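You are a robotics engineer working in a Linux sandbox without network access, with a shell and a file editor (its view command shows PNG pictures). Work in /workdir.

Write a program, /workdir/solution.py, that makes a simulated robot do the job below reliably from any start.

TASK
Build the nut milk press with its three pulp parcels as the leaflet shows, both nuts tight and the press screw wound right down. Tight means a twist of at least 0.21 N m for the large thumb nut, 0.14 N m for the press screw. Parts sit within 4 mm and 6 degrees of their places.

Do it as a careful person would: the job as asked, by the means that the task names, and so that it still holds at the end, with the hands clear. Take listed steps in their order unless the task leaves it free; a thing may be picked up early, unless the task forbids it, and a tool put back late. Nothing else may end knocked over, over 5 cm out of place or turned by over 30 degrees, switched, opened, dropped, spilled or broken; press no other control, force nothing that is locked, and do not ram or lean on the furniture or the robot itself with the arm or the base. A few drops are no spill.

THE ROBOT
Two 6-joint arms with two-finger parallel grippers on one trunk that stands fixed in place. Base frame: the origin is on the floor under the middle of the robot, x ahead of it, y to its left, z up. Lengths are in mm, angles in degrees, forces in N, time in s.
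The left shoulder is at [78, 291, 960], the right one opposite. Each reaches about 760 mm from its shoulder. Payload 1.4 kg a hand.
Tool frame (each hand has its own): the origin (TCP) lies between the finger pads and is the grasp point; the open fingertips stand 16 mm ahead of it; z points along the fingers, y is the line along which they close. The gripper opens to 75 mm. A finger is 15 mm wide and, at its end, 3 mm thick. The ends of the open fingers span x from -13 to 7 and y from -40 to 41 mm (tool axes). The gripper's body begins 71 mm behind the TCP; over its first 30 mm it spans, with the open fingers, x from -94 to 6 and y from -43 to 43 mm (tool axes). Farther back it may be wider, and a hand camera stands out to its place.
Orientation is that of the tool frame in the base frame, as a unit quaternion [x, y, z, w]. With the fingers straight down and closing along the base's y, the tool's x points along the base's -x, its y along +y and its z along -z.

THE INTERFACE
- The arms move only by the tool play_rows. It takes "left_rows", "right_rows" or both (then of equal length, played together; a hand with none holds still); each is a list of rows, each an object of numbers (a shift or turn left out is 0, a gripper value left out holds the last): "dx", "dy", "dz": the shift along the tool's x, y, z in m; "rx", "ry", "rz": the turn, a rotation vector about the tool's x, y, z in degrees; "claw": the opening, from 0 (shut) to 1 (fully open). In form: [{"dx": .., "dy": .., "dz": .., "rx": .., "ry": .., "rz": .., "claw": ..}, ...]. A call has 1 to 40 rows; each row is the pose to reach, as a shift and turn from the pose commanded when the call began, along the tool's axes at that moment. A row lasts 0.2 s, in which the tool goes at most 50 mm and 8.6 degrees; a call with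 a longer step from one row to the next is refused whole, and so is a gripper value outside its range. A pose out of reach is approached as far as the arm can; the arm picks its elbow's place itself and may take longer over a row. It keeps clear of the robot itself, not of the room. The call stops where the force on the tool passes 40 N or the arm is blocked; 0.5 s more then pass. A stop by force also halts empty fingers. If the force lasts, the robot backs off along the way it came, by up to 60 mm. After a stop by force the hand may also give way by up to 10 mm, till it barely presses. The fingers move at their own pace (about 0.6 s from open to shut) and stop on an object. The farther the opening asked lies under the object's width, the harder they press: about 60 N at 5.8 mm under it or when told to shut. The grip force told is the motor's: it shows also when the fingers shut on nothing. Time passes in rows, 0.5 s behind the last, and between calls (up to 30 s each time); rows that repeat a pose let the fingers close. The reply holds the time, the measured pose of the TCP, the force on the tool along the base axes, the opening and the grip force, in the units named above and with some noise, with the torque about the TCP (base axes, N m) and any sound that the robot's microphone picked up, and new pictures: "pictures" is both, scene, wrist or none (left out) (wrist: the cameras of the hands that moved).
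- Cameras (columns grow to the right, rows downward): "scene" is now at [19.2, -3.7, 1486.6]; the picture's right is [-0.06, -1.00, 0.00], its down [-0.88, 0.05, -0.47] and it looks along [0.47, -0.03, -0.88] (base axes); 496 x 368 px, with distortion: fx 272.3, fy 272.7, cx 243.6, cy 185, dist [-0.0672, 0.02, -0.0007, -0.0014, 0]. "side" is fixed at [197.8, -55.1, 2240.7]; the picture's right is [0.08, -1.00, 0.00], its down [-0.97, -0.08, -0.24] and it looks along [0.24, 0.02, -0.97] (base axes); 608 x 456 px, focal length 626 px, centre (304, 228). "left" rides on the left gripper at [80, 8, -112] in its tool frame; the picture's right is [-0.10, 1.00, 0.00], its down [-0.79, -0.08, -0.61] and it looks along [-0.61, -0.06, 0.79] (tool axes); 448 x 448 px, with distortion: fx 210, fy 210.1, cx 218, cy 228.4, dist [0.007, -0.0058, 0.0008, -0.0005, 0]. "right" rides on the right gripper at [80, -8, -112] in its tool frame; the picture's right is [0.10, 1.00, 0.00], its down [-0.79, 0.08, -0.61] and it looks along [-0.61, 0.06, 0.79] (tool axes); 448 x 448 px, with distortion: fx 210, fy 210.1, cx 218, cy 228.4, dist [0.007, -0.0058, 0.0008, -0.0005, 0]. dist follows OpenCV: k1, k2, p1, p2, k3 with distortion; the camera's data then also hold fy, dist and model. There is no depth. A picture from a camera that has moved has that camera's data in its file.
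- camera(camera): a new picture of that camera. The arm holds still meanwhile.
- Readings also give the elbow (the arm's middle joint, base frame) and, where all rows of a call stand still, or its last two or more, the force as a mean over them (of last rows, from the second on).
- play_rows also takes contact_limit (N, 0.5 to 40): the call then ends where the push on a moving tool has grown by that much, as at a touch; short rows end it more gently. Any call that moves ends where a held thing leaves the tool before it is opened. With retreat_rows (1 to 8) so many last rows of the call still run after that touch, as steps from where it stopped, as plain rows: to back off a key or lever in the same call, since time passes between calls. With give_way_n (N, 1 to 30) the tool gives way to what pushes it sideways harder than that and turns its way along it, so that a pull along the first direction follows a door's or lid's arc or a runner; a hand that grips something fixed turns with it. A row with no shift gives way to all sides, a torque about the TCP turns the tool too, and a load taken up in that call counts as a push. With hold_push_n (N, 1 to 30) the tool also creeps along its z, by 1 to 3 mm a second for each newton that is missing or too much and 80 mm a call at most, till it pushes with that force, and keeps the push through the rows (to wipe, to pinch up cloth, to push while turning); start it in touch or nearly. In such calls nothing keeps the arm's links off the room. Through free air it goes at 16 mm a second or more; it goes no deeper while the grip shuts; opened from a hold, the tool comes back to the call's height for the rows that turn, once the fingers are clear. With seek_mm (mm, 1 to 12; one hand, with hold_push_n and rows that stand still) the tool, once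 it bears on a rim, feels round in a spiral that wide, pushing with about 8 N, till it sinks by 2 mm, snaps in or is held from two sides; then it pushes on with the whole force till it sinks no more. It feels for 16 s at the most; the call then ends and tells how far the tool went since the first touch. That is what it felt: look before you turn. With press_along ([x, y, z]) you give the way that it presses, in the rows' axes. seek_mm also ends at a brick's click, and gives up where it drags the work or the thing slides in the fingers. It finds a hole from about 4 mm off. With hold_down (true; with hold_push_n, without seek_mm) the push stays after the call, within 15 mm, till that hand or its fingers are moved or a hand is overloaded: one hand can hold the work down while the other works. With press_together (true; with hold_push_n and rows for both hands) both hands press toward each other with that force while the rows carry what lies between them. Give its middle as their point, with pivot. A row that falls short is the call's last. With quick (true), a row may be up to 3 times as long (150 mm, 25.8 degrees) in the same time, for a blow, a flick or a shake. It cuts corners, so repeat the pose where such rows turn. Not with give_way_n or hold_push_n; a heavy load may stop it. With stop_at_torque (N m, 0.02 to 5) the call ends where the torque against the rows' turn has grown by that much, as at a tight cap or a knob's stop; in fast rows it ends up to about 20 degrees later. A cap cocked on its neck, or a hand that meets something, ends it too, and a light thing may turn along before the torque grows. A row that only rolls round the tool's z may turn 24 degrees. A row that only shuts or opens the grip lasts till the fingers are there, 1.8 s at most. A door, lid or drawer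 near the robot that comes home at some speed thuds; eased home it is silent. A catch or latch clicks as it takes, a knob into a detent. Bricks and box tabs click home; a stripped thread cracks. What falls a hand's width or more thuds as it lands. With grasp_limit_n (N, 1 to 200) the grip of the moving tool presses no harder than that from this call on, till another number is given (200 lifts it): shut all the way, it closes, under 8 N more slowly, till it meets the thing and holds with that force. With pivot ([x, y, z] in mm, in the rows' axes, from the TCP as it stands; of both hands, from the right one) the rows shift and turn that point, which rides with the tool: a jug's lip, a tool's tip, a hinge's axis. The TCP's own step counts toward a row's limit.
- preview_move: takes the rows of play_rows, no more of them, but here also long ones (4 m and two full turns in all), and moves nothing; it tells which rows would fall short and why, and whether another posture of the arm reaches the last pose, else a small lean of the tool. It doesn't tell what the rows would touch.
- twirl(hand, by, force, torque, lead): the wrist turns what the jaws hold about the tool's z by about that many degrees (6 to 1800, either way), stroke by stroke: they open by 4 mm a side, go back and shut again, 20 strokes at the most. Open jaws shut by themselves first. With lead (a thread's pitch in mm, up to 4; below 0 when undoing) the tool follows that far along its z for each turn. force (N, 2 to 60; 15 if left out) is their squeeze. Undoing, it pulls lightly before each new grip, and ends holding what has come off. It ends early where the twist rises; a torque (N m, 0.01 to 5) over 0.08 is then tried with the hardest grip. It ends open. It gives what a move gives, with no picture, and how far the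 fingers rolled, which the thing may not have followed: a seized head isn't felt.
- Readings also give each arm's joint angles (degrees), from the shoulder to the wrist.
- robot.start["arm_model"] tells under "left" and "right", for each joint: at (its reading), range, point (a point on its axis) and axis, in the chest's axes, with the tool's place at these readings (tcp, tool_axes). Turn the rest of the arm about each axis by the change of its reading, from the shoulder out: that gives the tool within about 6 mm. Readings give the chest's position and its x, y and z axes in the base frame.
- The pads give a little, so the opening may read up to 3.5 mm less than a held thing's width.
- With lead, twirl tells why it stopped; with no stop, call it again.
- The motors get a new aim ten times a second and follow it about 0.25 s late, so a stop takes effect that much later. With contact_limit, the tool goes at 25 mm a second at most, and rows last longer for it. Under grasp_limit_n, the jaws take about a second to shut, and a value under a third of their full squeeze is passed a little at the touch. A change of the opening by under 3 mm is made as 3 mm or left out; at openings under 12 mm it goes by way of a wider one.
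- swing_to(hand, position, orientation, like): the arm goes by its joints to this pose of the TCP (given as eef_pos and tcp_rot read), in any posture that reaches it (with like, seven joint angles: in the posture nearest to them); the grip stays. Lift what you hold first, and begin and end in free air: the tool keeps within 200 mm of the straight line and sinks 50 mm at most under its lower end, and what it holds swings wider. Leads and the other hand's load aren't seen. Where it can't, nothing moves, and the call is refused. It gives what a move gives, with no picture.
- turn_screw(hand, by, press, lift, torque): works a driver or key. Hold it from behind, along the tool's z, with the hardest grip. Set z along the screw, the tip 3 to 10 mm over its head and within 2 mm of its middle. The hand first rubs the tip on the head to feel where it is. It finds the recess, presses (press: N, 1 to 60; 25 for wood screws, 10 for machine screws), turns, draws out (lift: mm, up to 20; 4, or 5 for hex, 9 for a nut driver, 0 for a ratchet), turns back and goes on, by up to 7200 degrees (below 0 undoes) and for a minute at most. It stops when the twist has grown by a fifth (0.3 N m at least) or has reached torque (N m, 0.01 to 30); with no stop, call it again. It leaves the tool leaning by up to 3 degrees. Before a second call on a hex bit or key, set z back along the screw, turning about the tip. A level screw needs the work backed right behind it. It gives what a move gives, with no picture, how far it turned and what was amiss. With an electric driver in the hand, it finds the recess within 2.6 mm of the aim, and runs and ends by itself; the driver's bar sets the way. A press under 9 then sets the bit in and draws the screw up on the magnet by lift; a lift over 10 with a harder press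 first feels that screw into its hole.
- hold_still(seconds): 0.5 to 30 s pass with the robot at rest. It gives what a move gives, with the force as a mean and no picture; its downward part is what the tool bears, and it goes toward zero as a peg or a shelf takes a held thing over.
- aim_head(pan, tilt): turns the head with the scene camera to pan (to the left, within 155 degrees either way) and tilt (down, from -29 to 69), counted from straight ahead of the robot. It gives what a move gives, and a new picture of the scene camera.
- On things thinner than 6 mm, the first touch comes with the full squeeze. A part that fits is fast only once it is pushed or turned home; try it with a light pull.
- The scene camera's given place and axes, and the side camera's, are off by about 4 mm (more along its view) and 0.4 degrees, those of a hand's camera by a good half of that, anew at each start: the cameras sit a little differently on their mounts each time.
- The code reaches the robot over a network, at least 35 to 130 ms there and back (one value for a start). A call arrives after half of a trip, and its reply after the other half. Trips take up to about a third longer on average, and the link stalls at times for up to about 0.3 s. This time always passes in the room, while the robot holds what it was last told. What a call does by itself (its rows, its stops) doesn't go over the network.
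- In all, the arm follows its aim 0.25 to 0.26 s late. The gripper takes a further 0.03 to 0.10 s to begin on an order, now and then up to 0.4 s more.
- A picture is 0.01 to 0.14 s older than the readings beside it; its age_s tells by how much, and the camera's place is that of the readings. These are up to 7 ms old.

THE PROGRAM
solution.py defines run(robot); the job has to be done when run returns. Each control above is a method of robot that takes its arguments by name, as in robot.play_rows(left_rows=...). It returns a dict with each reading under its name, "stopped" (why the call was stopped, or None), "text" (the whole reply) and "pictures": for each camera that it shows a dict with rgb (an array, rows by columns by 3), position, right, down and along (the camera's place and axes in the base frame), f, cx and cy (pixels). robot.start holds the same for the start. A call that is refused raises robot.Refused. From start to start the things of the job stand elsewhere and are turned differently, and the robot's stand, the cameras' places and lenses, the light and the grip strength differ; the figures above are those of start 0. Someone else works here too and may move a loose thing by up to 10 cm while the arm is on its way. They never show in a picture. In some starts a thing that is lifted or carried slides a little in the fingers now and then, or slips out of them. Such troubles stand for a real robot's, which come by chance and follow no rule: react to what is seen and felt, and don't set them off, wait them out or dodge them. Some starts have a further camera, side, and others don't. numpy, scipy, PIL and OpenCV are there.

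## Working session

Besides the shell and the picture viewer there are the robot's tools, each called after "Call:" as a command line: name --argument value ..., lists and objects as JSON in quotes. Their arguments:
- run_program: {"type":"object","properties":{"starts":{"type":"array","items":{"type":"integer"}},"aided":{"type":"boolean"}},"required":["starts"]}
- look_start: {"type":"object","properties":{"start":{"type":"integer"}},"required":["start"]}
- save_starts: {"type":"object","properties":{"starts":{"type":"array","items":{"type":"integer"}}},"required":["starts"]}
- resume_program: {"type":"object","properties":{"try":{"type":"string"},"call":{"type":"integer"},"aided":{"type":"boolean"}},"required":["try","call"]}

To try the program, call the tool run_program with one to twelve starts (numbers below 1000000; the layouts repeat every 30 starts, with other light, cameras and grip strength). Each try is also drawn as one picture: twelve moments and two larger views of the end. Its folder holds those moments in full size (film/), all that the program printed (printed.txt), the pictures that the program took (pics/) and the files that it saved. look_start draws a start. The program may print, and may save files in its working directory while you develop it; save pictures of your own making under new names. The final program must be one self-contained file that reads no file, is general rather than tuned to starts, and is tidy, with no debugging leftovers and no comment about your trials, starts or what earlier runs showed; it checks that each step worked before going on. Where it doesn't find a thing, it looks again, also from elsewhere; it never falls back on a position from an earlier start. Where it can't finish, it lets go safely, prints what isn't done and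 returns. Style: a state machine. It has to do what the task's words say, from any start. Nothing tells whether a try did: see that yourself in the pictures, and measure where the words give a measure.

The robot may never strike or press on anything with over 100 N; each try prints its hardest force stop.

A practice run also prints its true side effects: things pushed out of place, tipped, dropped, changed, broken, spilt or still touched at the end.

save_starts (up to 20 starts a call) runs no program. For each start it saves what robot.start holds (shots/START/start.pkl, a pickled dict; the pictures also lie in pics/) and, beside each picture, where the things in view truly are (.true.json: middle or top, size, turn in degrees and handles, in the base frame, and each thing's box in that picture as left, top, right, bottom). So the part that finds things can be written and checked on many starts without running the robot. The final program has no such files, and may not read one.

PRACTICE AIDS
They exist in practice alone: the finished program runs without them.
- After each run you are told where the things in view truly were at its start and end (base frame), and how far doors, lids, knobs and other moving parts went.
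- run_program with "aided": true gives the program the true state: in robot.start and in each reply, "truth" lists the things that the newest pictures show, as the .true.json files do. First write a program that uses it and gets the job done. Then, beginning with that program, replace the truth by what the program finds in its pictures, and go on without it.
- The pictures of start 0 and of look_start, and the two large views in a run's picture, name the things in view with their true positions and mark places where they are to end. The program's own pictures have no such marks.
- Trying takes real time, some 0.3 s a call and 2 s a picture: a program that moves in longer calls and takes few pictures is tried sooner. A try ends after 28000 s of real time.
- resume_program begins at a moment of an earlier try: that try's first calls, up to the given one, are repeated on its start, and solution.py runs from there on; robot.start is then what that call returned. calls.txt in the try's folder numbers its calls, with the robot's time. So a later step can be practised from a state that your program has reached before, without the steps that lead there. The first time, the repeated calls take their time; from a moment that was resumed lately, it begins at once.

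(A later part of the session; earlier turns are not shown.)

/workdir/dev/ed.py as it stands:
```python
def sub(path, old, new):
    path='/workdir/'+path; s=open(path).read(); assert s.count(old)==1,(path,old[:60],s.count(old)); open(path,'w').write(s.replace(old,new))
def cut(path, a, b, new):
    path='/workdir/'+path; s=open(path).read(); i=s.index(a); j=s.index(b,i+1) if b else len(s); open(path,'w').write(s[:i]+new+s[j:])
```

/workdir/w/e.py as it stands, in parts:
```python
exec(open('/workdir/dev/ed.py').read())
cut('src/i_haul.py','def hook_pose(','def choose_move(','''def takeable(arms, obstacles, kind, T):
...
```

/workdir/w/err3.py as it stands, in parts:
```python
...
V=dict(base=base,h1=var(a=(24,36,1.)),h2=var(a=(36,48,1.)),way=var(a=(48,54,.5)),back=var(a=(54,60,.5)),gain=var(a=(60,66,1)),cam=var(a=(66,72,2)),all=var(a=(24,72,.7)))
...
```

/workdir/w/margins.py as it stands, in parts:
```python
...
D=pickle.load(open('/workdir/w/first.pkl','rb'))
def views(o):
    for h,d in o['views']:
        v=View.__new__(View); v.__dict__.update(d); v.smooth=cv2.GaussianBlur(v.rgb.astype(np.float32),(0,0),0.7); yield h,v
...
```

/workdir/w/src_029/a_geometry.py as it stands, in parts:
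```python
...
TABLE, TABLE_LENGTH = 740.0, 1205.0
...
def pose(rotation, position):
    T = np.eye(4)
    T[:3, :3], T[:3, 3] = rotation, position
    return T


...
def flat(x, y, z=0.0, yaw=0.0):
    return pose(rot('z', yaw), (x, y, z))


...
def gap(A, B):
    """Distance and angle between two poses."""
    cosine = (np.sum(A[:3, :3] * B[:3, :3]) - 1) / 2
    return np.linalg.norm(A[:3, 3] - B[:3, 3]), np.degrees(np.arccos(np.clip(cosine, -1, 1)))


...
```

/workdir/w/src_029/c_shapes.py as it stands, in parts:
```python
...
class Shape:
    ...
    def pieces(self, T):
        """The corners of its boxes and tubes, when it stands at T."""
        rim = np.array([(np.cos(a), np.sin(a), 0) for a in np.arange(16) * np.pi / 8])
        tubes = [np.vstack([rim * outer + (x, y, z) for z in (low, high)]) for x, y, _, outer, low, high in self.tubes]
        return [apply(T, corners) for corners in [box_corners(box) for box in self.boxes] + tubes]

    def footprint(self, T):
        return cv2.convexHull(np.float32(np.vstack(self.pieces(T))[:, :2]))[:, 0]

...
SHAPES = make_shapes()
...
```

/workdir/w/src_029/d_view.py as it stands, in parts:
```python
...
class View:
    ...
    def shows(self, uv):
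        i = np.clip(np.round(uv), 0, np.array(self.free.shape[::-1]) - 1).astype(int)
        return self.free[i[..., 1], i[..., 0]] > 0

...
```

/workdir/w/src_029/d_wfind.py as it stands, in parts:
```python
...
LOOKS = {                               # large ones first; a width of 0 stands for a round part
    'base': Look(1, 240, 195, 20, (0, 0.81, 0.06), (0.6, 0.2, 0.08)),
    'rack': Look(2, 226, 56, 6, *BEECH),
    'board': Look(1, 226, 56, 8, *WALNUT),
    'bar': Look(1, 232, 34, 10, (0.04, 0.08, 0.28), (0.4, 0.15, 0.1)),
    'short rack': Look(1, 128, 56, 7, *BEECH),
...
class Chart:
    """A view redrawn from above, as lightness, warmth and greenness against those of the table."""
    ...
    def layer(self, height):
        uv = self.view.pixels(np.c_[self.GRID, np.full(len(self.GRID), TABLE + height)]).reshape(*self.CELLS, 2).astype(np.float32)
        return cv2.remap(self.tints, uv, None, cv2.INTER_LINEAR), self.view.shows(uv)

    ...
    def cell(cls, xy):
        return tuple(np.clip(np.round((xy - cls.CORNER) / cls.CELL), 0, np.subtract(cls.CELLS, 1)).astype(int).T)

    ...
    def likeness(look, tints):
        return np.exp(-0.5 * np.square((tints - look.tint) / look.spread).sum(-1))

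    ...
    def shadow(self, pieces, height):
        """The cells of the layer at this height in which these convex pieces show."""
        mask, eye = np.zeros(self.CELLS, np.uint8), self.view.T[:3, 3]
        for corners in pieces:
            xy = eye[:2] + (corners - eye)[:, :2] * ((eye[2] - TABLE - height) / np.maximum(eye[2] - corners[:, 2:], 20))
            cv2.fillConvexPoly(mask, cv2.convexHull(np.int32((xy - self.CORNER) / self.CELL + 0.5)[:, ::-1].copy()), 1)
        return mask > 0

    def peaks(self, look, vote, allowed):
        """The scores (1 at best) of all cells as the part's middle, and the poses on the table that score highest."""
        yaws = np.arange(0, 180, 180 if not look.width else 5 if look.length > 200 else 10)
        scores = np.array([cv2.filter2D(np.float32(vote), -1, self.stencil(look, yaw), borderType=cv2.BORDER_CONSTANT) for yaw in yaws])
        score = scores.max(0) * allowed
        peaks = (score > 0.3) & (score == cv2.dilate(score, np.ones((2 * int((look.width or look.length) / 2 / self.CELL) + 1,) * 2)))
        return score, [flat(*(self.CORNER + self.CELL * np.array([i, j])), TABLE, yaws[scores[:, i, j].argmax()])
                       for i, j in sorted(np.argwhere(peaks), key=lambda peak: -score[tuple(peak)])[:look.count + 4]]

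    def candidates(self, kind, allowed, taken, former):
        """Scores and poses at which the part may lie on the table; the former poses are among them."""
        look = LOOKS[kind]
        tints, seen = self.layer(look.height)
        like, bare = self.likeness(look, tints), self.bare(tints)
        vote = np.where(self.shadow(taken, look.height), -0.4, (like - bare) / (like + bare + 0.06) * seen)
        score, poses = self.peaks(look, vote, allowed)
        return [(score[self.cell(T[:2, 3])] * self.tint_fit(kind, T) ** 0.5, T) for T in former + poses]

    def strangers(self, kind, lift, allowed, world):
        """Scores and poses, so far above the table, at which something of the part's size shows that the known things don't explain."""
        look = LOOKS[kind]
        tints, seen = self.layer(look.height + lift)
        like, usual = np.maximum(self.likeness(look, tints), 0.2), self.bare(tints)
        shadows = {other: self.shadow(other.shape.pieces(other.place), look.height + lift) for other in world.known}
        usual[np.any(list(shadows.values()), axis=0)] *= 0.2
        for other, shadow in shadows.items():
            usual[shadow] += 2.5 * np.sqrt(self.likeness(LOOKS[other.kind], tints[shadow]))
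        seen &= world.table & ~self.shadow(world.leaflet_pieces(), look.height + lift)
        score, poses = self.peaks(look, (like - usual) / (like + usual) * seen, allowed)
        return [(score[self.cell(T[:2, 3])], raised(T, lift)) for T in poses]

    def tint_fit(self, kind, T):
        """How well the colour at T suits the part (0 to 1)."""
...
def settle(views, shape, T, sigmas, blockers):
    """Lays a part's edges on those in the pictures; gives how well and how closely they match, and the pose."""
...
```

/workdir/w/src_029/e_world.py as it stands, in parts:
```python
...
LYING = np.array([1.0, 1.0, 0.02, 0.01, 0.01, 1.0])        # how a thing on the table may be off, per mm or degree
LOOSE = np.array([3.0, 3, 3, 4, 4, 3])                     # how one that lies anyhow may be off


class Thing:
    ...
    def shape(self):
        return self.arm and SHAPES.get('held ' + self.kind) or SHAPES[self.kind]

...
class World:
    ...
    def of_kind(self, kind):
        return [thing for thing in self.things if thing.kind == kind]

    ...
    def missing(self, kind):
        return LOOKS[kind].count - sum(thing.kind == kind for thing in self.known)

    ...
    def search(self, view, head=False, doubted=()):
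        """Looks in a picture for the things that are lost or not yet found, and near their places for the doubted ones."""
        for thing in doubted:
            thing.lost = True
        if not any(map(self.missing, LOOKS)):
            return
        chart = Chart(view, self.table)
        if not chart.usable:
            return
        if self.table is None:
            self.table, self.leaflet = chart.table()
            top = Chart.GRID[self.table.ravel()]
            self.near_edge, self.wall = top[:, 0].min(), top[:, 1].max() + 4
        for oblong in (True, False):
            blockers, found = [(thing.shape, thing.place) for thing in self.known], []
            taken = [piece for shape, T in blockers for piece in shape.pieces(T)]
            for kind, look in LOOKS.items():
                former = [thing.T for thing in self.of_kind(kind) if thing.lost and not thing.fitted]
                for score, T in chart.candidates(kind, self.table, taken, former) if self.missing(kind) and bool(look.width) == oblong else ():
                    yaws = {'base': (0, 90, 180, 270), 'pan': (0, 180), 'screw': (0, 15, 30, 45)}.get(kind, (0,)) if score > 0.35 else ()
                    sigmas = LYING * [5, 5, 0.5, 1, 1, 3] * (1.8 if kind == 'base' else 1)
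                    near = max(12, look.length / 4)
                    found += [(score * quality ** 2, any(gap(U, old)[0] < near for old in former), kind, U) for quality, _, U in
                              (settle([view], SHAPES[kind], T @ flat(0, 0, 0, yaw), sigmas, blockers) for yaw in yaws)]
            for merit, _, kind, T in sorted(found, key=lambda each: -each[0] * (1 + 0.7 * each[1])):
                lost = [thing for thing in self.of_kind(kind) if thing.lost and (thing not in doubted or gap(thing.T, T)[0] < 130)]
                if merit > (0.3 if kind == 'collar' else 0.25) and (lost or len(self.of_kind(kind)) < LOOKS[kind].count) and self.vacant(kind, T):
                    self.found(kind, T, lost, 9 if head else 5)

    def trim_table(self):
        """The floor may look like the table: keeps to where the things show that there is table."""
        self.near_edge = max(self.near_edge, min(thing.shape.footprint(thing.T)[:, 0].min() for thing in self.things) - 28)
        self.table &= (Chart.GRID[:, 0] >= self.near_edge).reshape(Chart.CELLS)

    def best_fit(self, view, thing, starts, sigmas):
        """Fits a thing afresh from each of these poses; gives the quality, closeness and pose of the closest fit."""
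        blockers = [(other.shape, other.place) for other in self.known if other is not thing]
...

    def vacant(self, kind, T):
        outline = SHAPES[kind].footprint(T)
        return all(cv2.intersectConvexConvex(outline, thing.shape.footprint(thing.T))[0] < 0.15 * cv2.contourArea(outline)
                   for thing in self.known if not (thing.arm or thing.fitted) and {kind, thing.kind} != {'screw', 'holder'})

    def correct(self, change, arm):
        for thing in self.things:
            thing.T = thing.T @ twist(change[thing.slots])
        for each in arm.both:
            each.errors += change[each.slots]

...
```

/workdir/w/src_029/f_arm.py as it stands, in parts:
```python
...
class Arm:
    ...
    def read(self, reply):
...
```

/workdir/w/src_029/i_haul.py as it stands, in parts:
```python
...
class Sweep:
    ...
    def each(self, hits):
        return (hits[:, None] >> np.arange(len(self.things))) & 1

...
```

```bash
cd /workdir; cat w/m3.py; cat w/margins.py; cat dev/harness.py; ls runs | tr '\n' ' ' | tail -c 1500
```

```text
__name__='x'
exec(open('/workdir/w/margins.py').read())
kind='cup'; hs=eval(sys.argv[1]); res={h:[] for h in hs}
def rims(ch,allowed,taken,size,full,side):
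    tints,seen=ch.layer(36); L=np.ascontiguousarray(tints[...,0])
    ridge=np.clip(cv2.morphologyEx(L,cv2.MORPH_TOPHAT,np.ones((size,size)))/full,0,1)*seen*~ch.shadow(taken,36)
    off=np.abs(np.hypot(*np.mgrid[-16:17,-16:17])*2.5-26.5); ring=np.clip(1.5-off/2,0,1); band=(off>5)&(off<10)
    score=cv2.filter2D(np.float32(ridge),-1,np.float32(ring/ring.sum()-side*band/band.sum()))*allowed
    peaks=(score>0.2)&(score==cv2.dilate(score,np.ones((21,21))))
    return [(score[i,j],flat(*(ch.CORNER+2.5*np.array([i,j])),TABLE)) for i,j in sorted(np.argwhere(peaks),key=lambda p:-score[tuple(p)])[:5]]
for st,o in D.items():
    Ts=[T for k,T in o['things'] if k==kind]
    if not Ts: continue
    T=Ts[0]; best={h:[0,0,0,0] for h in hs}
    for head,v in views(o):
        ch=Chart(v,o['table'])
        if not ch.usable: continue
        others=[(SHAPES[k],U) for k,U in o['things'] if U is not T]
        taken=[p for s,U in others if s.period for p in s.pieces(U)]
        for h in hs:
            for s,U in rims(ch,o['table'],taken,*h):
                q,cl,U=settle([v],SHAPES[kind],U,LYING*[5,5,.5,1,1,3],[x for x in others if x[0].period])
                i=(0 if head else 1) if np.linalg.norm(U[:2,3]-T[:2,3])<12 else (2 if head else 3)
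                if any(k=='sieve' and np.linalg.norm(U[:2,3]-V[:2,3])<25 for k,V in o['things']): continue
                best[h][i]=max(best[h][i],s*q*q)
    for h in hs: res[h].append(best[h]+[st])
for h in hs:
    a=np.array(res[h]); print(kind,h)
    for i,n in enumerate(['head','hand','false head','false hand']):
        k=np.argsort(a[:,i]*(1 if i<2 else -1))[:6]; print('   ',n,'median %.2f'%np.median(a[:,i]),' '.join('%d:%.2f'%(a[j,4],a[j,i]) for j in k))
exec(open('/workdir/dev/load.py').read())
D=pickle.load(open('/workdir/w/first.pkl','rb'))
def views(o):
    for h,d in o['views']:
        v=View.__new__(View); v.__dict__.update(d); v.smooth=cv2.GaussianBlur(v.rgb.astype(np.float32),(0,0),0.7); yield h,v
if 147 in D and not any(k=='cup' for k,_ in D[147]['things']): D[147]['things'].append(('cup',flat(616.5,-37.5,TABLE)))
if __name__=='__main__':
  res={}
  for st,o in D.items():
    h,v=next(views(o)); ch=Chart(v,o['table'])
    for kind,T in o['things']:
        others=[(SHAPES[k],U) for k,U in o['things'] if U is not T and (LOOKS[k].width and not LOOKS[kind].width)]
        taken=[p for s,U in others for p in s.pieces(U)]
        c=[(s,U) for s,U in ch.candidates(kind,o['table'],taken,[]) if np.linalg.norm(U[:2,3]-T[:2,3])<max(20,LOOKS[kind].length/4)]
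        q=settle([v],SHAPES[kind],T,LYING*[5,5,.5,1,1,3],others)[0]
        s=max([s for s,_ in c],default=0); res.setdefault(kind,[]).append((s*q*q,s,q,st))
  for kind,l in res.items():
    l.sort(); print(kind,len(l),'median %.2f'%l[len(l)//2][0],' '.join('%d:%.2f(%.2f,%.2f)'%(x[3],*x[:3]) for x in l[:7]))


# ---- development harness
import sys, pickle, time, traceback, io, zlib, base64
np.set_printoptions(precision=1, suppress=True, linewidth=220)
class Logged:
    def __init__(s, robot, calls=0):
        s._r = robot; s.log = [('start', {}, robot.start)]; s.start = robot.start; s.Refused = robot.Refused; s.calls = calls; s.clock = 0
    def __getattr__(s, name):
        f = getattr(s._r, name)
        def call(**kw):
            s.calls += 1
            rep = f(**kw); s.clock = rep.get('clock', s.clock)
            odd = {k: v for k, v in rep.items() if k not in s.start and k not in ('text', 'pictures', 'stopped') and 'mean' not in k and 'allow a' not in k and k != 'taken'}
            if odd and OUT is not sys.stdout: print('     ~', s.calls, str(odd)[:260], file=OUT)
            s.log.append((name, kw, dict(rep, pictures={c: dict(p, rgb=cv2.imencode('.png', p['rgb'])[1]) for c, p in (rep.get('pictures') or {}).items()}), s.calls)); return rep
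        return call
class Saver(pickle.Pickler):
    def persistent_id(s, o):
        if isinstance(o, Logged) or (isinstance(o, type) and o.__name__ == "R"): return ('robot',)
        if isinstance(o, Shape): return ('shape', [k for k, v in SHAPES.items() if v is o][0])
        if isinstance(o, Grasp): return next((('grasp', k, g.hold.x, g.hold.y, g.T.round(1).tolist()) for k, v in GRASPS.items() for g in v if g is o), None)
        if isinstance(o, type) and globals().get(o.__name__) is o: return ('class', o.__name__)
class Loader(pickle.Unpickler):
    def persistent_load(s, p):
        if p[0] == 'robot': return s.robot
        if p[0] == 'shape': return SHAPES[p[1]]
        if p[0] == 'class': return globals()[p[1]]
        return min(GRASPS[p[1]], key=lambda g: np.abs((g.T - p[4]) * [30, 30, 30, 1]).sum())
def dump(job):
    f = io.BytesIO(); replies = [a.reply for a in job.arms]
    for a in job.arms: a.reply = {k: v for k, v in a.reply.items() if k != 'pictures'}
    Saver(f).dump(job); return zlib.compress(f.getvalue())
def undump(data, robot):
    l = Loader(io.BytesIO(zlib.decompress(data))); l.robot = robot; return l.load()
POINTS, LOOKED, ROBOT, OUT = [], [], None, sys.stdout
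def note(*words):
    print(f'<{ROBOT.calls}>' if ROBOT else '', *words, flush=True)
    if OUT is not sys.stdout: print(*words, file=OUT)
def trace(*words):
    if callable(words[0]):
        job = words[0].__self__
        if ROBOT: POINTS.append((job.robot.calls, words[0].__name__, dump(job)))
        words = (f'[{len(POINTS) - 1}] {words[0].__name__} step {job.done}' + (f' call {job.robot.calls} t {job.robot.clock:.0f} real {time.time() - T0:.0f}' if ROBOT else ''),)
    print(*[f'{w:.2f}' if isinstance(w, (float, np.floating)) else w for w in words], flush=True, file=OUT)
T0 = time.time()
_take_in = Arm.take_in
def take_in(arm, view):
    _take_in(arm, view)
    if ROBOT: LOOKED.append((view.call, arm.name, view.q, view.opening, view.T, arm.mount, [(t.kind, t.place, t.quality, bool(t.arm), t.fitted) for t in arm.world.known]))
    return view
Arm.take_in = take_in
_view, _send, SENT = Arm.view, Arm.send, {}
def view_(arm):
    view = _view(arm); view.call = ROBOT.calls; return view
def send_(arm, aims, *a, **k):
    try: _send(arm, aims, *a, **k)
    finally: SENT[ROBOT.calls] = (arm.name, np.array(aims), arm.q, arm.pose, arm.held and arm.held.place, sys._getframe(1).f_code.co_name + '<' + sys._getframe(2).f_code.co_name)
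Arm.view, Arm.send = view_, send_
RESUME = None
def main(job, state): job.run(state)
def run(robot):
    global ROBOT, T0, OUT
    OUT = open('trace.txt', 'w')
    T0 = time.time(); R = ROBOT = Logged(robot, RESUME[0] if RESUME else 0)
    try:
        if RESUME:
            job = undump(base64.b64decode(RESUME[2]), R); state = getattr(job, RESUME[1])
            for step, new in zip(job.steps, leaflet()): step.__dict__.update({k: v for k, v in new.__dict__.items() if k not in ('thing', 'heights', 'fits') or k not in step.__dict__})
            job.__dict__.setdefault('errand', None)
            for arm in job.arms: arm.__dict__.setdefault('adrift', False); arm.__dict__.setdefault('shunned', [])
        else: job = Job(R); state = job.wake
        main(job, state)
    except Exception: traceback.print_exc(limit=-2)
    print('END', job.done); OUT.close()
    pickle.dump(dict(log=R.log, points=POINTS, looked=LOOKED, sent=SENT), open('log.pkl', 'wb'))
0 012_start45 012_start46 012_start47 012_start48 012_start50 012_start55 012_start57 013_start2 013_start38 013_start39 014_start2 014_start39 014_start46 015_start2 015_start33 015_start39 015_start46 016_start2 016_start39 016_start46 017_start2 017_start40 017_start46 017_start63 018_start31 018_start34 018_start36 018_start40 018_start46 019_start36 020_start100 020_start101 020_start90 020_start91 020_start92 020_start93 020_start94 020_start95 020_start96 020_start97 020_start98 020_start99 021_start102 021_start103 021_start104 021_start105 021_start106 021_start107 021_start108 021_start109 021_start110 021_start111 021_start112 021_start113 022_start0 022_start1 023_start114 023_start115 023_start116 023_start117 023_start118 023_start119 023_start120 023_start121 023_start122 023_start123 023_start124 023_start125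 024_start200 024_start201 024_start202 024_start203 024_start204 024_start205 024_start206 024_start207 024_start208 024_start209 024_start210 024_start211 025_start212 025_start213 025_start214 025_start215 025_start216 025_start217 026_start218 026_start219 026_start220 026_start221 026_start222 026_start223 026_start224 026_start225 027_start126 027_start127 027_start128 027_start129 027_start130 027_start131 027_start132 027_start133 027_start134 027_start135 027_start136 027_start137 028_start126 029_start138 029_start139 029_start140 029_start141 029_start142 029_start143 029_start144 029_start145 029_start146 029_start147 029_start148 029_start149 
```

```bash
cd /workdir; export OMP_NUM_THREADS=1 OPENBLAS_NUM_THREADS=1; cat > /tmp/e1.py <<'EOF'
exec(open('/workdir/dev/ed.py').read())
cut('src/d_wfind.py','    def peaks(self, look, vote, allowed):','    def strangers(','''    def peaks(self, look, vote, allowed, stencils=None):
        """The scores (1 at best) of all cells as the part's middle, and the poses on the table that score highest."""
        yaws = np.arange(0, 180, 180 if not look.width else 5 if look.length > 200 else 10)
        scores = np.array([cv2.filter2D(np.float32(vote), -1, stencil, borderType=cv2.BORDER_CONSTANT)
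                           for stencil in stencils or (self.stencil(look, yaw) for yaw in yaws)])
        score = scores.max(0) * allowed
        peaks = (score > 0.3) & (score == cv2.dilate(score, np.ones((2 * int((look.width or look.length) / 2 / self.CELL) + 1,) * 2)))
        return score, [flat(*(self.CORNER + self.CELL * np.array([i, j])), TABLE, yaws[scores[:, i, j].argmax()])
                       for i, j in sorted(np.argwhere(peaks), key=lambda peak: -score[tuple(peak)])[:look.count + 4]]

    def candidates(self, kind, allowed, taken, former):
        """Scores and poses at which the part may lie on the table; the former poses are among them."""
        look = LOOKS[kind]
        tints, seen = self.layer(look.height)
        like, bare = self.likeness(look, tints), self.bare(tints)
        vote = np.where(self.shadow(taken, look.height), -0.4, (like - bare) / (like + bare + 0.06) * seen)
        score, poses = self.peaks(look, vote, allowed)
        found = [(score[self.cell(T[:2, 3])] * self.tint_fit(kind, T) ** 0.5, T) for T in former + poses]
        return found + self.cup_rims(allowed, taken) if kind == 'cup' else found

    def cup_rims(self, allowed, taken, radius=26.5, height=36):
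        """The cup may have the table's colour: scores and poses at which a bright ring like its rim shows."""
        tints, seen = self.layer(height)
        ridges = np.clip(cv2.morphologyEx(tints[..., 0], cv2.MORPH_TOPHAT, np.ones((3, 3))) / 0.06, 0, 1)
        off = np.abs(np.hypot(*np.mgrid[-16:17, -16:17]) * self.CELL - radius)
        ring, band = np.clip(1.5 - off / 2, 0, 1), (off > 5) & (off < 10)
        score, poses = self.peaks(LOOKS['cup'], ridges * (seen & ~self.shadow(taken, height)), allowed, [ring / ring.sum() - band / band.sum()])
        return [(score[self.cell(T[:2, 3])] * (1 - self.tint_fit('sieve', T)), T) for T in poses]

''')
EOF
python /tmp/e1.py; sed -n '/def cup_rims/,/def strangers/p' src/d_wfind.py | tail -5; cat > w/m4.py <<'EOF'
__name__='x'
exec(open('/workdir/w/margins.py').read())
kind='cup'; res=[]
for st,o in list(D.items())[int(sys.argv[1])::2]:
    Ts=[T for k,T in o['things'] if k==kind]
    if not Ts: continue
    T=Ts[0]; best=[0]*6
    for head,v in views(o):
        ch=Chart(v,o['table'])
        if not ch.usable: continue
        others=[(SHAPES[k],U) for k,U in o['things'] if U is not T]
        taken=[p for s,U in others if s.period for p in s.pieces(U)]
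        for s,U in ch.cup_rims(o['table'],taken):
            if s<.35: continue
            q,cl,U=settle([v],SHAPES[kind],U,LYING*[5,5,.5,1,1,3],[x for x in others if x[0].period])
            i=(0 if head else 1) if np.linalg.norm(U[:2,3]-T[:2,3])<12 else (2 if head else 3)
            if any(k=='sieve' and np.linalg.norm(U[:2,3]-V[:2,3])<25 for k,V in o['things']): i+=2
            best[i]=max(best[i],s*q*q)
    res.append(best+[st])
a=np.array(res)
for i,n in enumerate(['head','hand','false head','false hand','sieve head','sieve hand']):
    k=np.argsort(a[:,i]*(1 if i<2 else -1))[:6]; print('   ',n,'median %.2f'%np.median(a[:,i]),' '.join('%d:%.2f'%(a[j,6],a[j,i]) for j in k))
EOF
(python w/m4.py 0 > /tmp/o0 2>&1 & python w/m4.py 1 > /tmp/o1 2>&1; wait); cat /tmp/o0 /tmp/o1
```

```text
        ring, band = np.clip(1.5 - off / 2, 0, 1), (off > 5) & (off < 10)
        score, poses = self.peaks(LOOKS['cup'], ridges * (seen & ~self.shadow(taken, height)), allowed, [ring / ring.sum() - band / band.sum()])
        return [(score[self.cell(T[:2, 3])] * (1 - self.tint_fit('sieve', T)), T) for T in poses]

    def strangers(self, kind, lift, allowed, world):
    head median 0.26 102:0.00 98:0.00 120:0.00 112:0.00 114:0.00 118:0.00
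    hand median 0.39 94:0.00 124:0.26 132:0.27 122:0.30 126:0.30 92:0.31
    false head median 0.00 100:0.00 90:0.00 92:0.00 94:0.00 96:0.00 98:0.00
    false hand median 0.00 100:0.00 90:0.00 92:0.00 94:0.00 96:0.00 98:0.00
    sieve head median 0.00 142:0.29 128:0.28 94:0.25 124:0.25 118:0.23 96:0.00
    sieve hand median 0.26 112:0.32 148:0.31 144:0.29 136:0.29 102:0.29 100:0.29
    head median 0.00 101:0.00 91:0.00 93:0.00 97:0.00 105:0.00 117:0.00
    hand median 0.38 137:0.29 115:0.30 109:0.31 145:0.31 133:0.32 95:0.33
    false head median 0.00 101:0.00 91:0.00 93:0.00 95:0.00 97:0.00 99:0.00
    false hand median 0.00 101:0.00 91:0.00 93:0.00 95:0.00 97:0.00 99:0.00
    sieve head median 0.00 125:0.31 117:0.28 147:0.27 111:0.27 93:0.27 95:0.26
    sieve hand median 0.24 97:0.31 121:0.30 127:0.29 125:0.29 133:0.29 137:0.28
```

```bash
cd /workdir; export OMP_NUM_THREADS=1 OPENBLAS_NUM_THREADS=1; cat > /tmp/e2.py <<'EOF'
exec(open('/workdir/dev/ed.py').read())
sub('src/d_wfind.py','''        found = [(score[self.cell(T[:2, 3])] * self.tint_fit(kind, T) ** 0.5, T) for T in former + poses]
        return found + self.cup_rims(allowed, taken) if kind == 'cup' else found
''','''        return [(score[self.cell(T[:2, 3])] * self.tint_fit(kind, T) ** 0.5, T) for T in former + poses]
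''')
sub('src/d_wfind.py',"[(score[self.cell(T[:2, 3])] * (1 - self.tint_fit('sieve', T)), T) for T in poses]","[(score[self.cell(T[:2, 3])], T) for T in poses]")
cut('src/e_world.py',"        for oblong in (True, False):","    def trim_table(",'''        for oblong in (True, False):
            found = [fit for kind, look in LOOKS.items() if self.missing(kind) and bool(look.width) == oblong for fit in self.fits(chart, kind)]
            for merit, _, kind, T in sorted(found, key=lambda each: -each[0] * (1 + 0.7 * each[1])):
                lost = [thing for thing in self.of_kind(kind) if thing.lost and (thing not in doubted or gap(thing.T, T)[0] < 130)]
                if merit > LEAST_MERIT.get(kind, 0.25) and (lost or len(self.of_kind(kind)) < LOOKS[kind].count) and self.vacant(kind, T):
                    self.found(kind, T, lost, 9 if head else 5)

    def fits(self, chart, kind):
        """Where a missing part may be: the merit, whether that is near a former place, the kind and the pose."""
        blockers = [(thing.shape, thing.place) for thing in self.known]
        taken = [piece for shape, T in blockers for piece in shape.pieces(T)]
        former = [thing.T for thing in self.of_kind(kind) if thing.lost and not thing.fitted]
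        candidates = chart.candidates(kind, self.table, taken, former)
        if kind == 'cup' and not self.missing('sieve'):
            candidates += chart.cup_rims(self.table, taken)
        yaws = {'base': (0, 90, 180, 270), 'pan': (0, 180), 'screw': (0, 15, 30, 45)}.get(kind, (0,))
        sigmas, near = LYING * [5, 5, 0.5, 1, 1, 3] * (1.8 if kind == 'base' else 1), max(12, LOOKS[kind].length / 4)
        for (score, start), yaw in product(candidates, yaws):
            if score > 0.35:
                quality, _, T = settle([chart.view], SHAPES[kind], start @ flat(0, 0, 0, yaw), sigmas, blockers)
                yield score * quality ** 2, any(gap(T, old)[0] < near for old in former), kind, T

''')
sub('src/e_world.py',"LOOSE = np.array([3.0, 3, 3, 4, 4, 3])                     # how one that lies anyhow may be off\n","LOOSE = np.array([3.0, 3, 3, 4, 4, 3])                     # how one that lies anyhow may be off\nLEAST_MERIT = {'collar': 0.3, 'sieve': 0.21}\n")
cut('src/e_world.py',"    def vacant(self, kind, T):","    def correct(",'''    def vacant(self, kind, T):
        """Whether such a part can stand there. The screw's knob may jut out over other things."""
        outline, others = SHAPES[kind].footprint(T), [thing for thing in self.known if not (thing.arm or thing.fitted)]
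        return all(cv2.intersectConvexConvex(outline, thing.shape.footprint(thing.T))[0]
                   < (0.45 if 'screw' in (kind, thing.kind) else 0.15) * cv2.contourArea(outline)
                   for thing in others if {kind, thing.kind} != {'screw', 'holder'})

''')
EOF
python /tmp/e2.py; cat src/c_shapes.py | sed -n 95,221p
```

```text
        hidden = np.zeros(len(points), bool)
        for box in self.boxes:
            a, b = (box[:, 0] + skin - eye) / rays, (box[:, 1] - skin - eye) / rays
            hidden |= np.maximum(np.minimum(a, b).max(1), 0) < np.minimum(np.maximum(a, b).min(1), 1)
        for x, y, inner, outer, low, high in self.tubes:
            a, b = (low + skin - eye[2]) / rays[:, 2], (high - skin - eye[2]) / rays[:, 2]
            first, last = np.maximum(np.minimum(a, b), 0), np.minimum(np.maximum(a, b), 1)
            off, run = eye[:2] - (x, y), rays[:, :2]
            nearest = np.clip(-(run @ off) / (run ** 2).sum(1), first, last)
            r = [np.linalg.norm(off + t[:, None] * run, axis=1) for t in (nearest, first, last)]
            hidden |= (first < last) & (r[0] < outer - skin) & (np.maximum(r[1], r[2]) > inner + skin * (inner > 0))
        return hidden

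    def pieces(self, T):
        """The corners of its boxes and tubes, when it stands at T."""
        rim = np.array([(np.cos(a), np.sin(a), 0) for a in np.arange(16) * np.pi / 8])
        tubes = [np.vstack([rim * outer + (x, y, z) for z in (low, high)]) for x, y, _, outer, low, high in self.tubes]
        return [apply(T, corners) for corners in [box_corners(box) for box in self.boxes] + tubes]

    def footprint(self, T):
        return cv2.convexHull(np.float32(np.vstack(self.pieces(T))[:, :2]))[:, 0]

    @cached_property
    def outline(self):
        """Points round its footprint, as complex numbers."""
        corners = self.footprint(np.eye(4)) @ (1, 1j)
        return np.concatenate([np.linspace(a, b, int(abs(b - a) / 20) + 1, endpoint=False) for a, b in zip(corners, np.roll(corners, 1))])

    @cached_property
    def corners(self):
        return np.vstack(self.pieces(np.eye(4)))

    @cached_property
    def surface(self):
        """Points spread over its edges."""
        return np.vstack([self.points[::2], self.curves[:, 0] + self.curves[:, 2] + self.curves[:, 3]])

    @cached_property
    def body(self):
        """Points spread over the tops and bottoms of its solids."""
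        faces = [box_corners([np.linspace(*span, 12) for span in box[:2]] + [box[2]]) for box in self.boxes]
        return np.vstack(faces + [self.corners * (share, share, 1) for share in (1, 0.5)])

    @cached_property
    def size(self):
        return np.ptp(self.corners, axis=0)


POST_X, POST_Y, RING_Y = 97.0, 28.0, -61.8
SHOULDER_Z, STUD_Z = 178.0, 212.0


def make_shapes():
    """A soft or chamfered part shows another outline in the hand than where it lies."""
    base = Shape(360).box(0, 240, 195, 0, 13.6).box(POST_Y, 158, 112, 13.6, 67.5)
    base.tube(0, RING_Y, 28.2, 31.2, 13.6, 19.4, foot=False).circle(0, RING_Y, 13.6, 28.2, wall=6)
    base.tubes += [(i * x, POST_Y + j * y, 0, 2.5, 67.5, 74) for x, y in ((74, 30), (50, 52)) for i in (-1, 1) for j in (-1, 1)]
    rack, short = Shape().box(0, 226, 56, 0, 8), Shape().box(0, 128, 56, 0, 10)
    board = Shape().box(0, 226, 56, 0, 11.5).tube(0, 0, 20.5, 23.3, 11.5, 16, foot=False)
    bar = Shape().box(0, 232, 34, 0, 14).circle(0, 0, 14, 10.6).circle(0, 0, 14, 6.4)
    for x in (-POST_X, POST_X):
        base.tube(x, POST_Y, 0, 7.3, 13.6, SHOULDER_Z, foot=False).tube(x, POST_Y, 0, 3.7, SHOULDER_Z, STUD_Z - 0.5, foot=False)
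        rack.circle(x, 0, 8, 8.4)
        board.circle(x, 0, 11.5, 8.4)
        bar.circle(x, 0, 14, 4.6)
    for y in (-19.2, -16.2, -7.4, -4.4, 4.4, 7.4, 16.2, 19.2):
        rack.line((-78, y, 8), (78, y, 8), spacing=16)
        short.line((-64, y, 10), (64, y, 10), spacing=16)
    pan = Shape(360).solid(-70, 70, -48, 48, 0, 2).solid(-70, 70, 46, 48, 0, 17).solid(-10, 10, -84, -48, 0, 2)
    for side in (-1, 1):
        for inset in (0, 2):
            x, y = side * (70 - inset), 48 - inset
            pan.path([(side * 10, -y), (x, -y), (x, y), (0, y)], 17)
            pan.line((side * (10 - inset), -48, 10.5), (side * (10 - inset), -84, 10.5))
        pan.path([(0, -84), (side * 10, -84), (side * 10, -48), (side * 70, -48), (side * 70, 48), (0, 48)], 0, 9)
        pan.solid(*sorted((side * 68, side * 70)), -48, 48, 0, 17).solid(*sorted((side * 10, side * 70)), -48, -46, 0, 17)
        pan.solid(*sorted((side * 8, side * 10)), -84, -48, 0, 10.5)
    cup = Shape(0).circle(0, 0, 36, 27.6).circle(0, 0, 36, 25.3).circle(0, 0, 0, 24.7)
    cup.tubes += [(0, 0, 0, 24.7, 0, 14), (0, 0, 25.3, 27.6, 14, 36)]
    screw = Shape(60, skin=2.7).tube(0, 0, 0, 4.8, 0, 40, top=False)
    screw.tubes.append((0, 0, 0, 24, 37.5, 55))
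    for z in (53, 40):
        screw.loop([(22.7 + 1.3 * np.cos(6 * a)) * np.array([np.cos(a), np.sin(a)]) for a in np.arange(48) * np.pi / 24], z, 53 - z)
    return {
        'base': base, 'pan': pan, 'rack': rack, 'short rack': short, 'board': board, 'bar': bar, 'screw': screw, 'cup': cup,
        'parcel': Shape(skin=2).cushion(98.5, 51.6, 16.5, 4.2, 7), 'held parcel': Shape(skin=2).cushion(98.2, 50.6, 16, 4.2, 0),
        'block': Shape(0).tube(0, 0, 0, 18.2, 0, 16), 'held block': Shape(0).tube(0, 0, 0, 17.6, 0, 16),
        'sieve': Shape(0).tube(0, 0, 25.4, 28.6, 12, 24).tube(0, 0, 22, 24.6, 0, 12, foot=False, top=False).circle(0, 0, 1.5, 16.3),
        'collar': Shape(0).tube(0, 0, 4.2, 11, 0, 8, foot=False),
        'nut': Shape(0).tube(0, 0, 4.2, 14.5, 5.8, 15).tube(0, 0, 0, 7, 0, 5.8, foot=False, top=False).circle(0, 0, 0, 4.2).circle(0, 0, 0, 7),
        'holder': Shape(0).tube(0, 0, 6.5, 19, 0, 24),
    }


SHAPES = make_shapes()

# Cross-sections of a finger, from its tip back: z, least x, greatest x, thickness.
FINGER = np.array([[16, -5.8, 5.7, 2.8], [-3, -21.5, 5, 6.6], [-11, -26, 5.3, 8.2], [-25, -35.1, 6, 12.8],
                   [-41, -60, 7, 20], [-52, -94, 7, 27], [-68, -94, 7, 28]])
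# Least and greatest x, y and z of the rails and of the motor behind them.
PALM = np.array([[[-94, 8], [-47, 47], [-102, -67]], [[-75, -14], [-31, 31], [-200, -102]]], float)


def finger_pieces(opening):
    """The corners of the convex pieces that make up both fingers."""
    return [np.array([(x, side * (opening / 2 + y), z) for z, x0, x1, thick in FINGER[i:i + 2] for x in (x0, x1) for y in (0, thick)])
            for side in (-1, 1) for i in range(len(FINGER) - 1)]


def finger_outline(opening):
    """The edges that the hand's own camera sees of the open fingers."""
    shape, seen = Shape(), FINGER - (2, 0, 0, 0)
    for side in (-1, 1):
        inner = [(x0, side * opening / 2, z) for z, x0, _, _ in seen[:4]]
        outer = [(x1, side * (opening / 2 + thick), z) for z, _, x1, thick in seen[:5]]
        corners = inner[::-1] + [(seen[0, 2], side * opening / 2, seen[0, 0])] + outer
        for a, b in zip(corners, corners[1:]):
            shape.line(a, b)
    return shape


def box_corners(box):
    return np.array([(x, y, z) for x in box[0] for y in box[1] for z in box[2]])


def camera_mount(side):
    return pose(rot('z', 90 + 5.62 * side) @ rot('x', -37.67), (79.6, 8.0 * side, -112.0))
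```

```bash
cd /workdir; grep -v "~" runs/029_start149/trace.txt | head -120 | cut -c1-200
```

```text
[0] wake step 0 call 0 t 0 real 0
[1] survey step 0 call 2 t 2 real 2
[2] search step 0 call 45 t 66 real 93
   missing []
[3] place_base step 0 call 45 t 66 real 93
   base [533.3 150.4] -87.74 378 [500.1 561.6]
   plan 11111111111111 [338.9 431.1] -76.51 ['board', 'rack', 'rack', 'bar', 'cup']
   shift rack left 76.37 tilt 0 0 0 [515.3 415. ] 88.68 [382. 658.] 15.00
   confirm rack 0.86 False 0.00
     trim [1.5] 1.51
     trim [0.7] 0.68
   at grasp [ 0.3 -0.5 -0.3  0.1 -0.1  0.1]
   closed 55.00 56.60
     held 0.86 0.83 0.86 0.83 [ 0.   0.  -0.1  0.2 -0.  -0. ]
   lifted 0.86 [ 0.2 -0.1  0.5 -0.2  0.   0. ] z 34.00
     held 0.86 0.82 0.86 0.82 [ 0.  -0.2 -0.1 -1.   0.  -0. ]
   put [-0.5 -1.4  0.7 -0.1  0.  -0.1]
[4] place_base step 0 call 68 t 101 real 149
   base [533.5 150.3] -87.78 376 [500.3 561.7]
   plan 11111111111111 [338.9 431.1] -76.51 ['board', 'rack', 'bar', 'cup']
   shift rack left 104.55 tilt 22 0 0 [433.1 415. ] 93.14 [ 298. -182.] -90.00
   confirm rack 0.86 False 0.00
     trim [1.9] 1.90
     trim [1.5 1. ] 0.98
   at grasp [ 0.8  0.4  0.3 -0.2  0.1  0.1]
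   closed 55.00 56.90
     held 0.84 0.77 0.84 0.78 [ 0.  -0.  -0.  -0.1  0.   0.1]
   lifted 0.84 [-0.4 -0.1 -0.5  0.3  0.  -0. ] z 38.35
     held 0.86 0.81 0.86 0.81 [ 0.  -0.1  0.  -0.  -0.   0. ]
   put [ 2.9 -0.2  1.1  0.2 -0.6 -0.1]
[5] place_base step 0 call 92 t 139 real 211
   base [533.  150.6] -87.80 372 [499.9 561.1]
   plan 11111111111111 [338.9 431.1] -76.51 ['board', 'bar', 'cup']
   shift bar left 102.05 tilt 15 0 0 [357.4 427.1] 89.67 [382. 728.] 15.00
   confirm bar 0.84 False 0.00
     trim [1.8] 1.77
     trim [3.8 1.1] 1.14
   at grasp [ 0.4  0.7  0.8 -0.  -0.2  0.1]
   closed 33.90 57.50
     held 0.83 0.72 0.83 0.72 [ 0.1 -0.2 -0.1 -1.2  0.   0.3]
   lifted 0.83 [-0.8 -0.  -1.1  0.4  0.  -0. ] z 37.29
     held 0.82 0.73 0.83 0.73 [ 0.  -0.2 -0.2 -1.3  0.1  0.4]
   put [-1.1 -1.7 -0.9 -0.1  0.2 -0. ]
[6] place_base step 0 call 116 t 173 real 261
   base [533.  150.5] -87.80 374 [499.9 561.2]
   plan 11111111111111 [338.9 431.1] -76.51 ['board', 'cup']
   shift cup left 12.53 tilt 0 0 0 [287.6 370.8] 0.00 [368.  56.] -45.00
   confirm cup 0.73 False 0.00
     trim [1.5] 1.53
     trim [2.1 1.6 0.8] 0.78
   at grasp [-0.5  0.6  0.2 -0.  -0.1  0.1]
   closed 53.80 16.90
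     held 0.68 0.54 0.68 0.56 [ 0.1  0.  -0.1  0.1  0.   0. ]
   lifted 0.67 [-0.9 -0.3 -0.1 -0.1 -0.3  0. ] z 40.45
     held 0.73 0.64 0.73 0.65 [ 0.  -0.  -0.1 -0.1  0.  -0. ]
   put [ 1.5 -0.8 -0.2  0.1 -0.4 -0.1]
[7] place_base step 0 call 140 t 206 real 323
   base [533.9 149.8] -87.94 374 [501.1 562.1]
   plan 11111111111111 [338.9 431.1] -76.51 ['board']
   confirm board 0.75 True 0.00
   hooked [615.2 429.9] 86.76 [0.8 0.6 2.8] [ 22.2  66.   60.6  23.9   0.1 -86.4]
   drawn [-114.   -37.6    0. ] [-110.5  -38.6    2.1]
   now at False [512.7 391. ] 90.75
[8] place_base step 0 call 152 t 238 real 361
   base [533.9 149.8] -87.94 378 [501.1 562.1]
   plan 11111111111111 [338.9 431.1] -76.51 ['board']
   shift board left 157.32 tilt 38 0 0 [512.7 391. ] 90.75 [564. 658.] 45.00
   confirm board 0.79 True 0.00
     trim [4.1 3.  2.8 1.9] 1.86
     trim [1.3] 1.34
   at grasp [ 0.9 -1.   0.3  0.1  0.  -0.2]
   closed 55.00 56.80
     held 0.80 0.67 0.80 0.67 [-0.  0. -0.  0. -0. -0.]
   lifted 0.80 [ 0.1 -0.3  0.7 -0.6  0.  -0.1] z 32.64
     held 0.82 0.72 0.82 0.71 [-0.   0.  -0.  -0.1 -0.   0. ]
   put [ 0.4 -1.  -0.1  0.1  0.1 -0.2]
[9] place_base step 0 call 177 t 279 real 416
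   base [533.7 150. ] -87.89 374 [500.9 561.9]
   plan 11111111111111 [338.9 431.1] -76.51 []
   post 1 125 55 -40 0.80 14.80
     tug 10.00 (35+21j) (55-7j) up 0.30 slip (-1+2j) 0.78 [ 2.  -4.   3.4] [560.5 160.5] -73.10
     tug 8.31 40j (24-8j) up -0.01 slip (-0+1j) 0.78 [ 1.4 -1.7  0.5] [561.8 179.7] -68.49
     tug 10.25 40j (34-14j) up 0.32 slip -1j 0.80 [ 2.1 -2.   1.4] [565.6 204.4] -60.55
     tug 10.97 (-35+20j) (32+17j) up -0.89 slip (1-1j) 0.81 [ 0.1  2.5 -1.8] [538.9 214.7] -68.12
     tug 11.87 40j (51-16j) up 0.72 slip (2-2j) 0.81 [ 2.7 -4.   2.6] [540.5 251.5] -56.42
     tug 10.55 (-35+20j) (32+19j) up -1.17 slip (3-4j) 0.81 [ 0.5  2.3 -1.8] [512.3 261.1] -63.86
     tug 11.46 (-20+35j) (32-3j) up -0.16 slip (3-4j) 0.80 [ 2.  -1.9  1.4] [495.4 286.7] -60.99
     tug 12.44 (-20+35j) (36-7j) up 0.24 slip (4-5j) 0.80 [ 1.9 -2.5  1.9] [477.6 315.4] -56.38
     tug 12.90 (-20+35j) (40-9j) up 0.47 slip (5-5j) 0.83 [ 1.5 -2.4  2. ] [459.3 346.3] -50.44
[10] place_base step 0 call 226 t 352 real 542
   base [459.3 346.3] -50.44 372 [385.1 482.8]
   plan 1111 [336.1 441.9] -51.12 []
   post 1 125 55 -40 0.80 14.80
     tug 12.91 (-20+35j) (57-26j) up 0.71 slip (-1+0j) 0.78 [ 3.5 -5.   3.2] [443.4 387.4] -37.44
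     tug 10.97 (-18+0j) (13+8j) up 0.05 slip (-0+0j) 0.82 [ 0.2  1.5 -0.9] [433.4 385.1] -41.04
     tug 11.63 (-35+20j) (31+7j) up -0.20 slip (1-0j) 0.83 [ 0.4  2.5 -1.5] [405.3 399. ] -44.17
     tug 12.71 (-9+16j) (22-10j) up 0.81 slip (1-1j) 0.83 [ 1.  -2.   1.4] [398.9 414.3] -38.90
     tug 12.27 (-45+16j) (38+7j) up 1.21 slip (4-2j) 0.74 [3.2 0.9 0. ] [362.7 424.9] -41.83
     tug 13.41 (-36+0j) (41+22j) up -0.32 slip (3-2j) 0.82 [-1.2  3.7 -2.8] [332.3 419.9] -53.17
     tug 12.82 -40j (39-2j) up 0.91 slip (1-1j) 0.84 [-4.1  3.2 -2.4] [340.2 391.9] -61.79
[11] place_base step 0 call 267 t 416 real 641
   base [340.2 391.9] -61.79 374 [321.6 351.3]
[12] fetch step 0 call 267 t 416 real 641
   fetch cup best 0.91 plan 1.21
   take tilt 0 0 0 [368.1  53.3] -45.11
   confirm cup 0.74 False 0.00
     trim [2.5] 2.50
     trim [0.5] 0.49
   at grasp [ 0.3  0.4  0.1 -0.1  0.   0.1]
   closed 53.80 17.00
     held 0.69 0.58 0.70 0.59 [ 0.2 -0.  -0.4 -0.2  0.1 -0. ]
   lifted 0.70 [ 0.3 -0.   1.2  0.2 -0.4  0. ] z 34.93
[13] fit step 0 call 278 t 435 real 664
     held 0.73 0.58 0.68 0.61 [-0.1 -0.   0.3  0.2 -0.   0. ]
     held 0.74 0.59 0.73 0.59 [ 0.3  0.  -0.6  0.1 -0.   0. ]
   hover 0.72 0.77 [ 1.7  0.   4.9  0.   0.1 -0.1]
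     align 0.37
     held 0.73 0.57 0.72 0.60 [ 1.3  0.2 -3.1  0.  -0.5 -0. ]
   hover 0.72 0.78 [ 4.8 -1.1  4.7 -0.2 -0.5 -0. ]
     align 0.28
```

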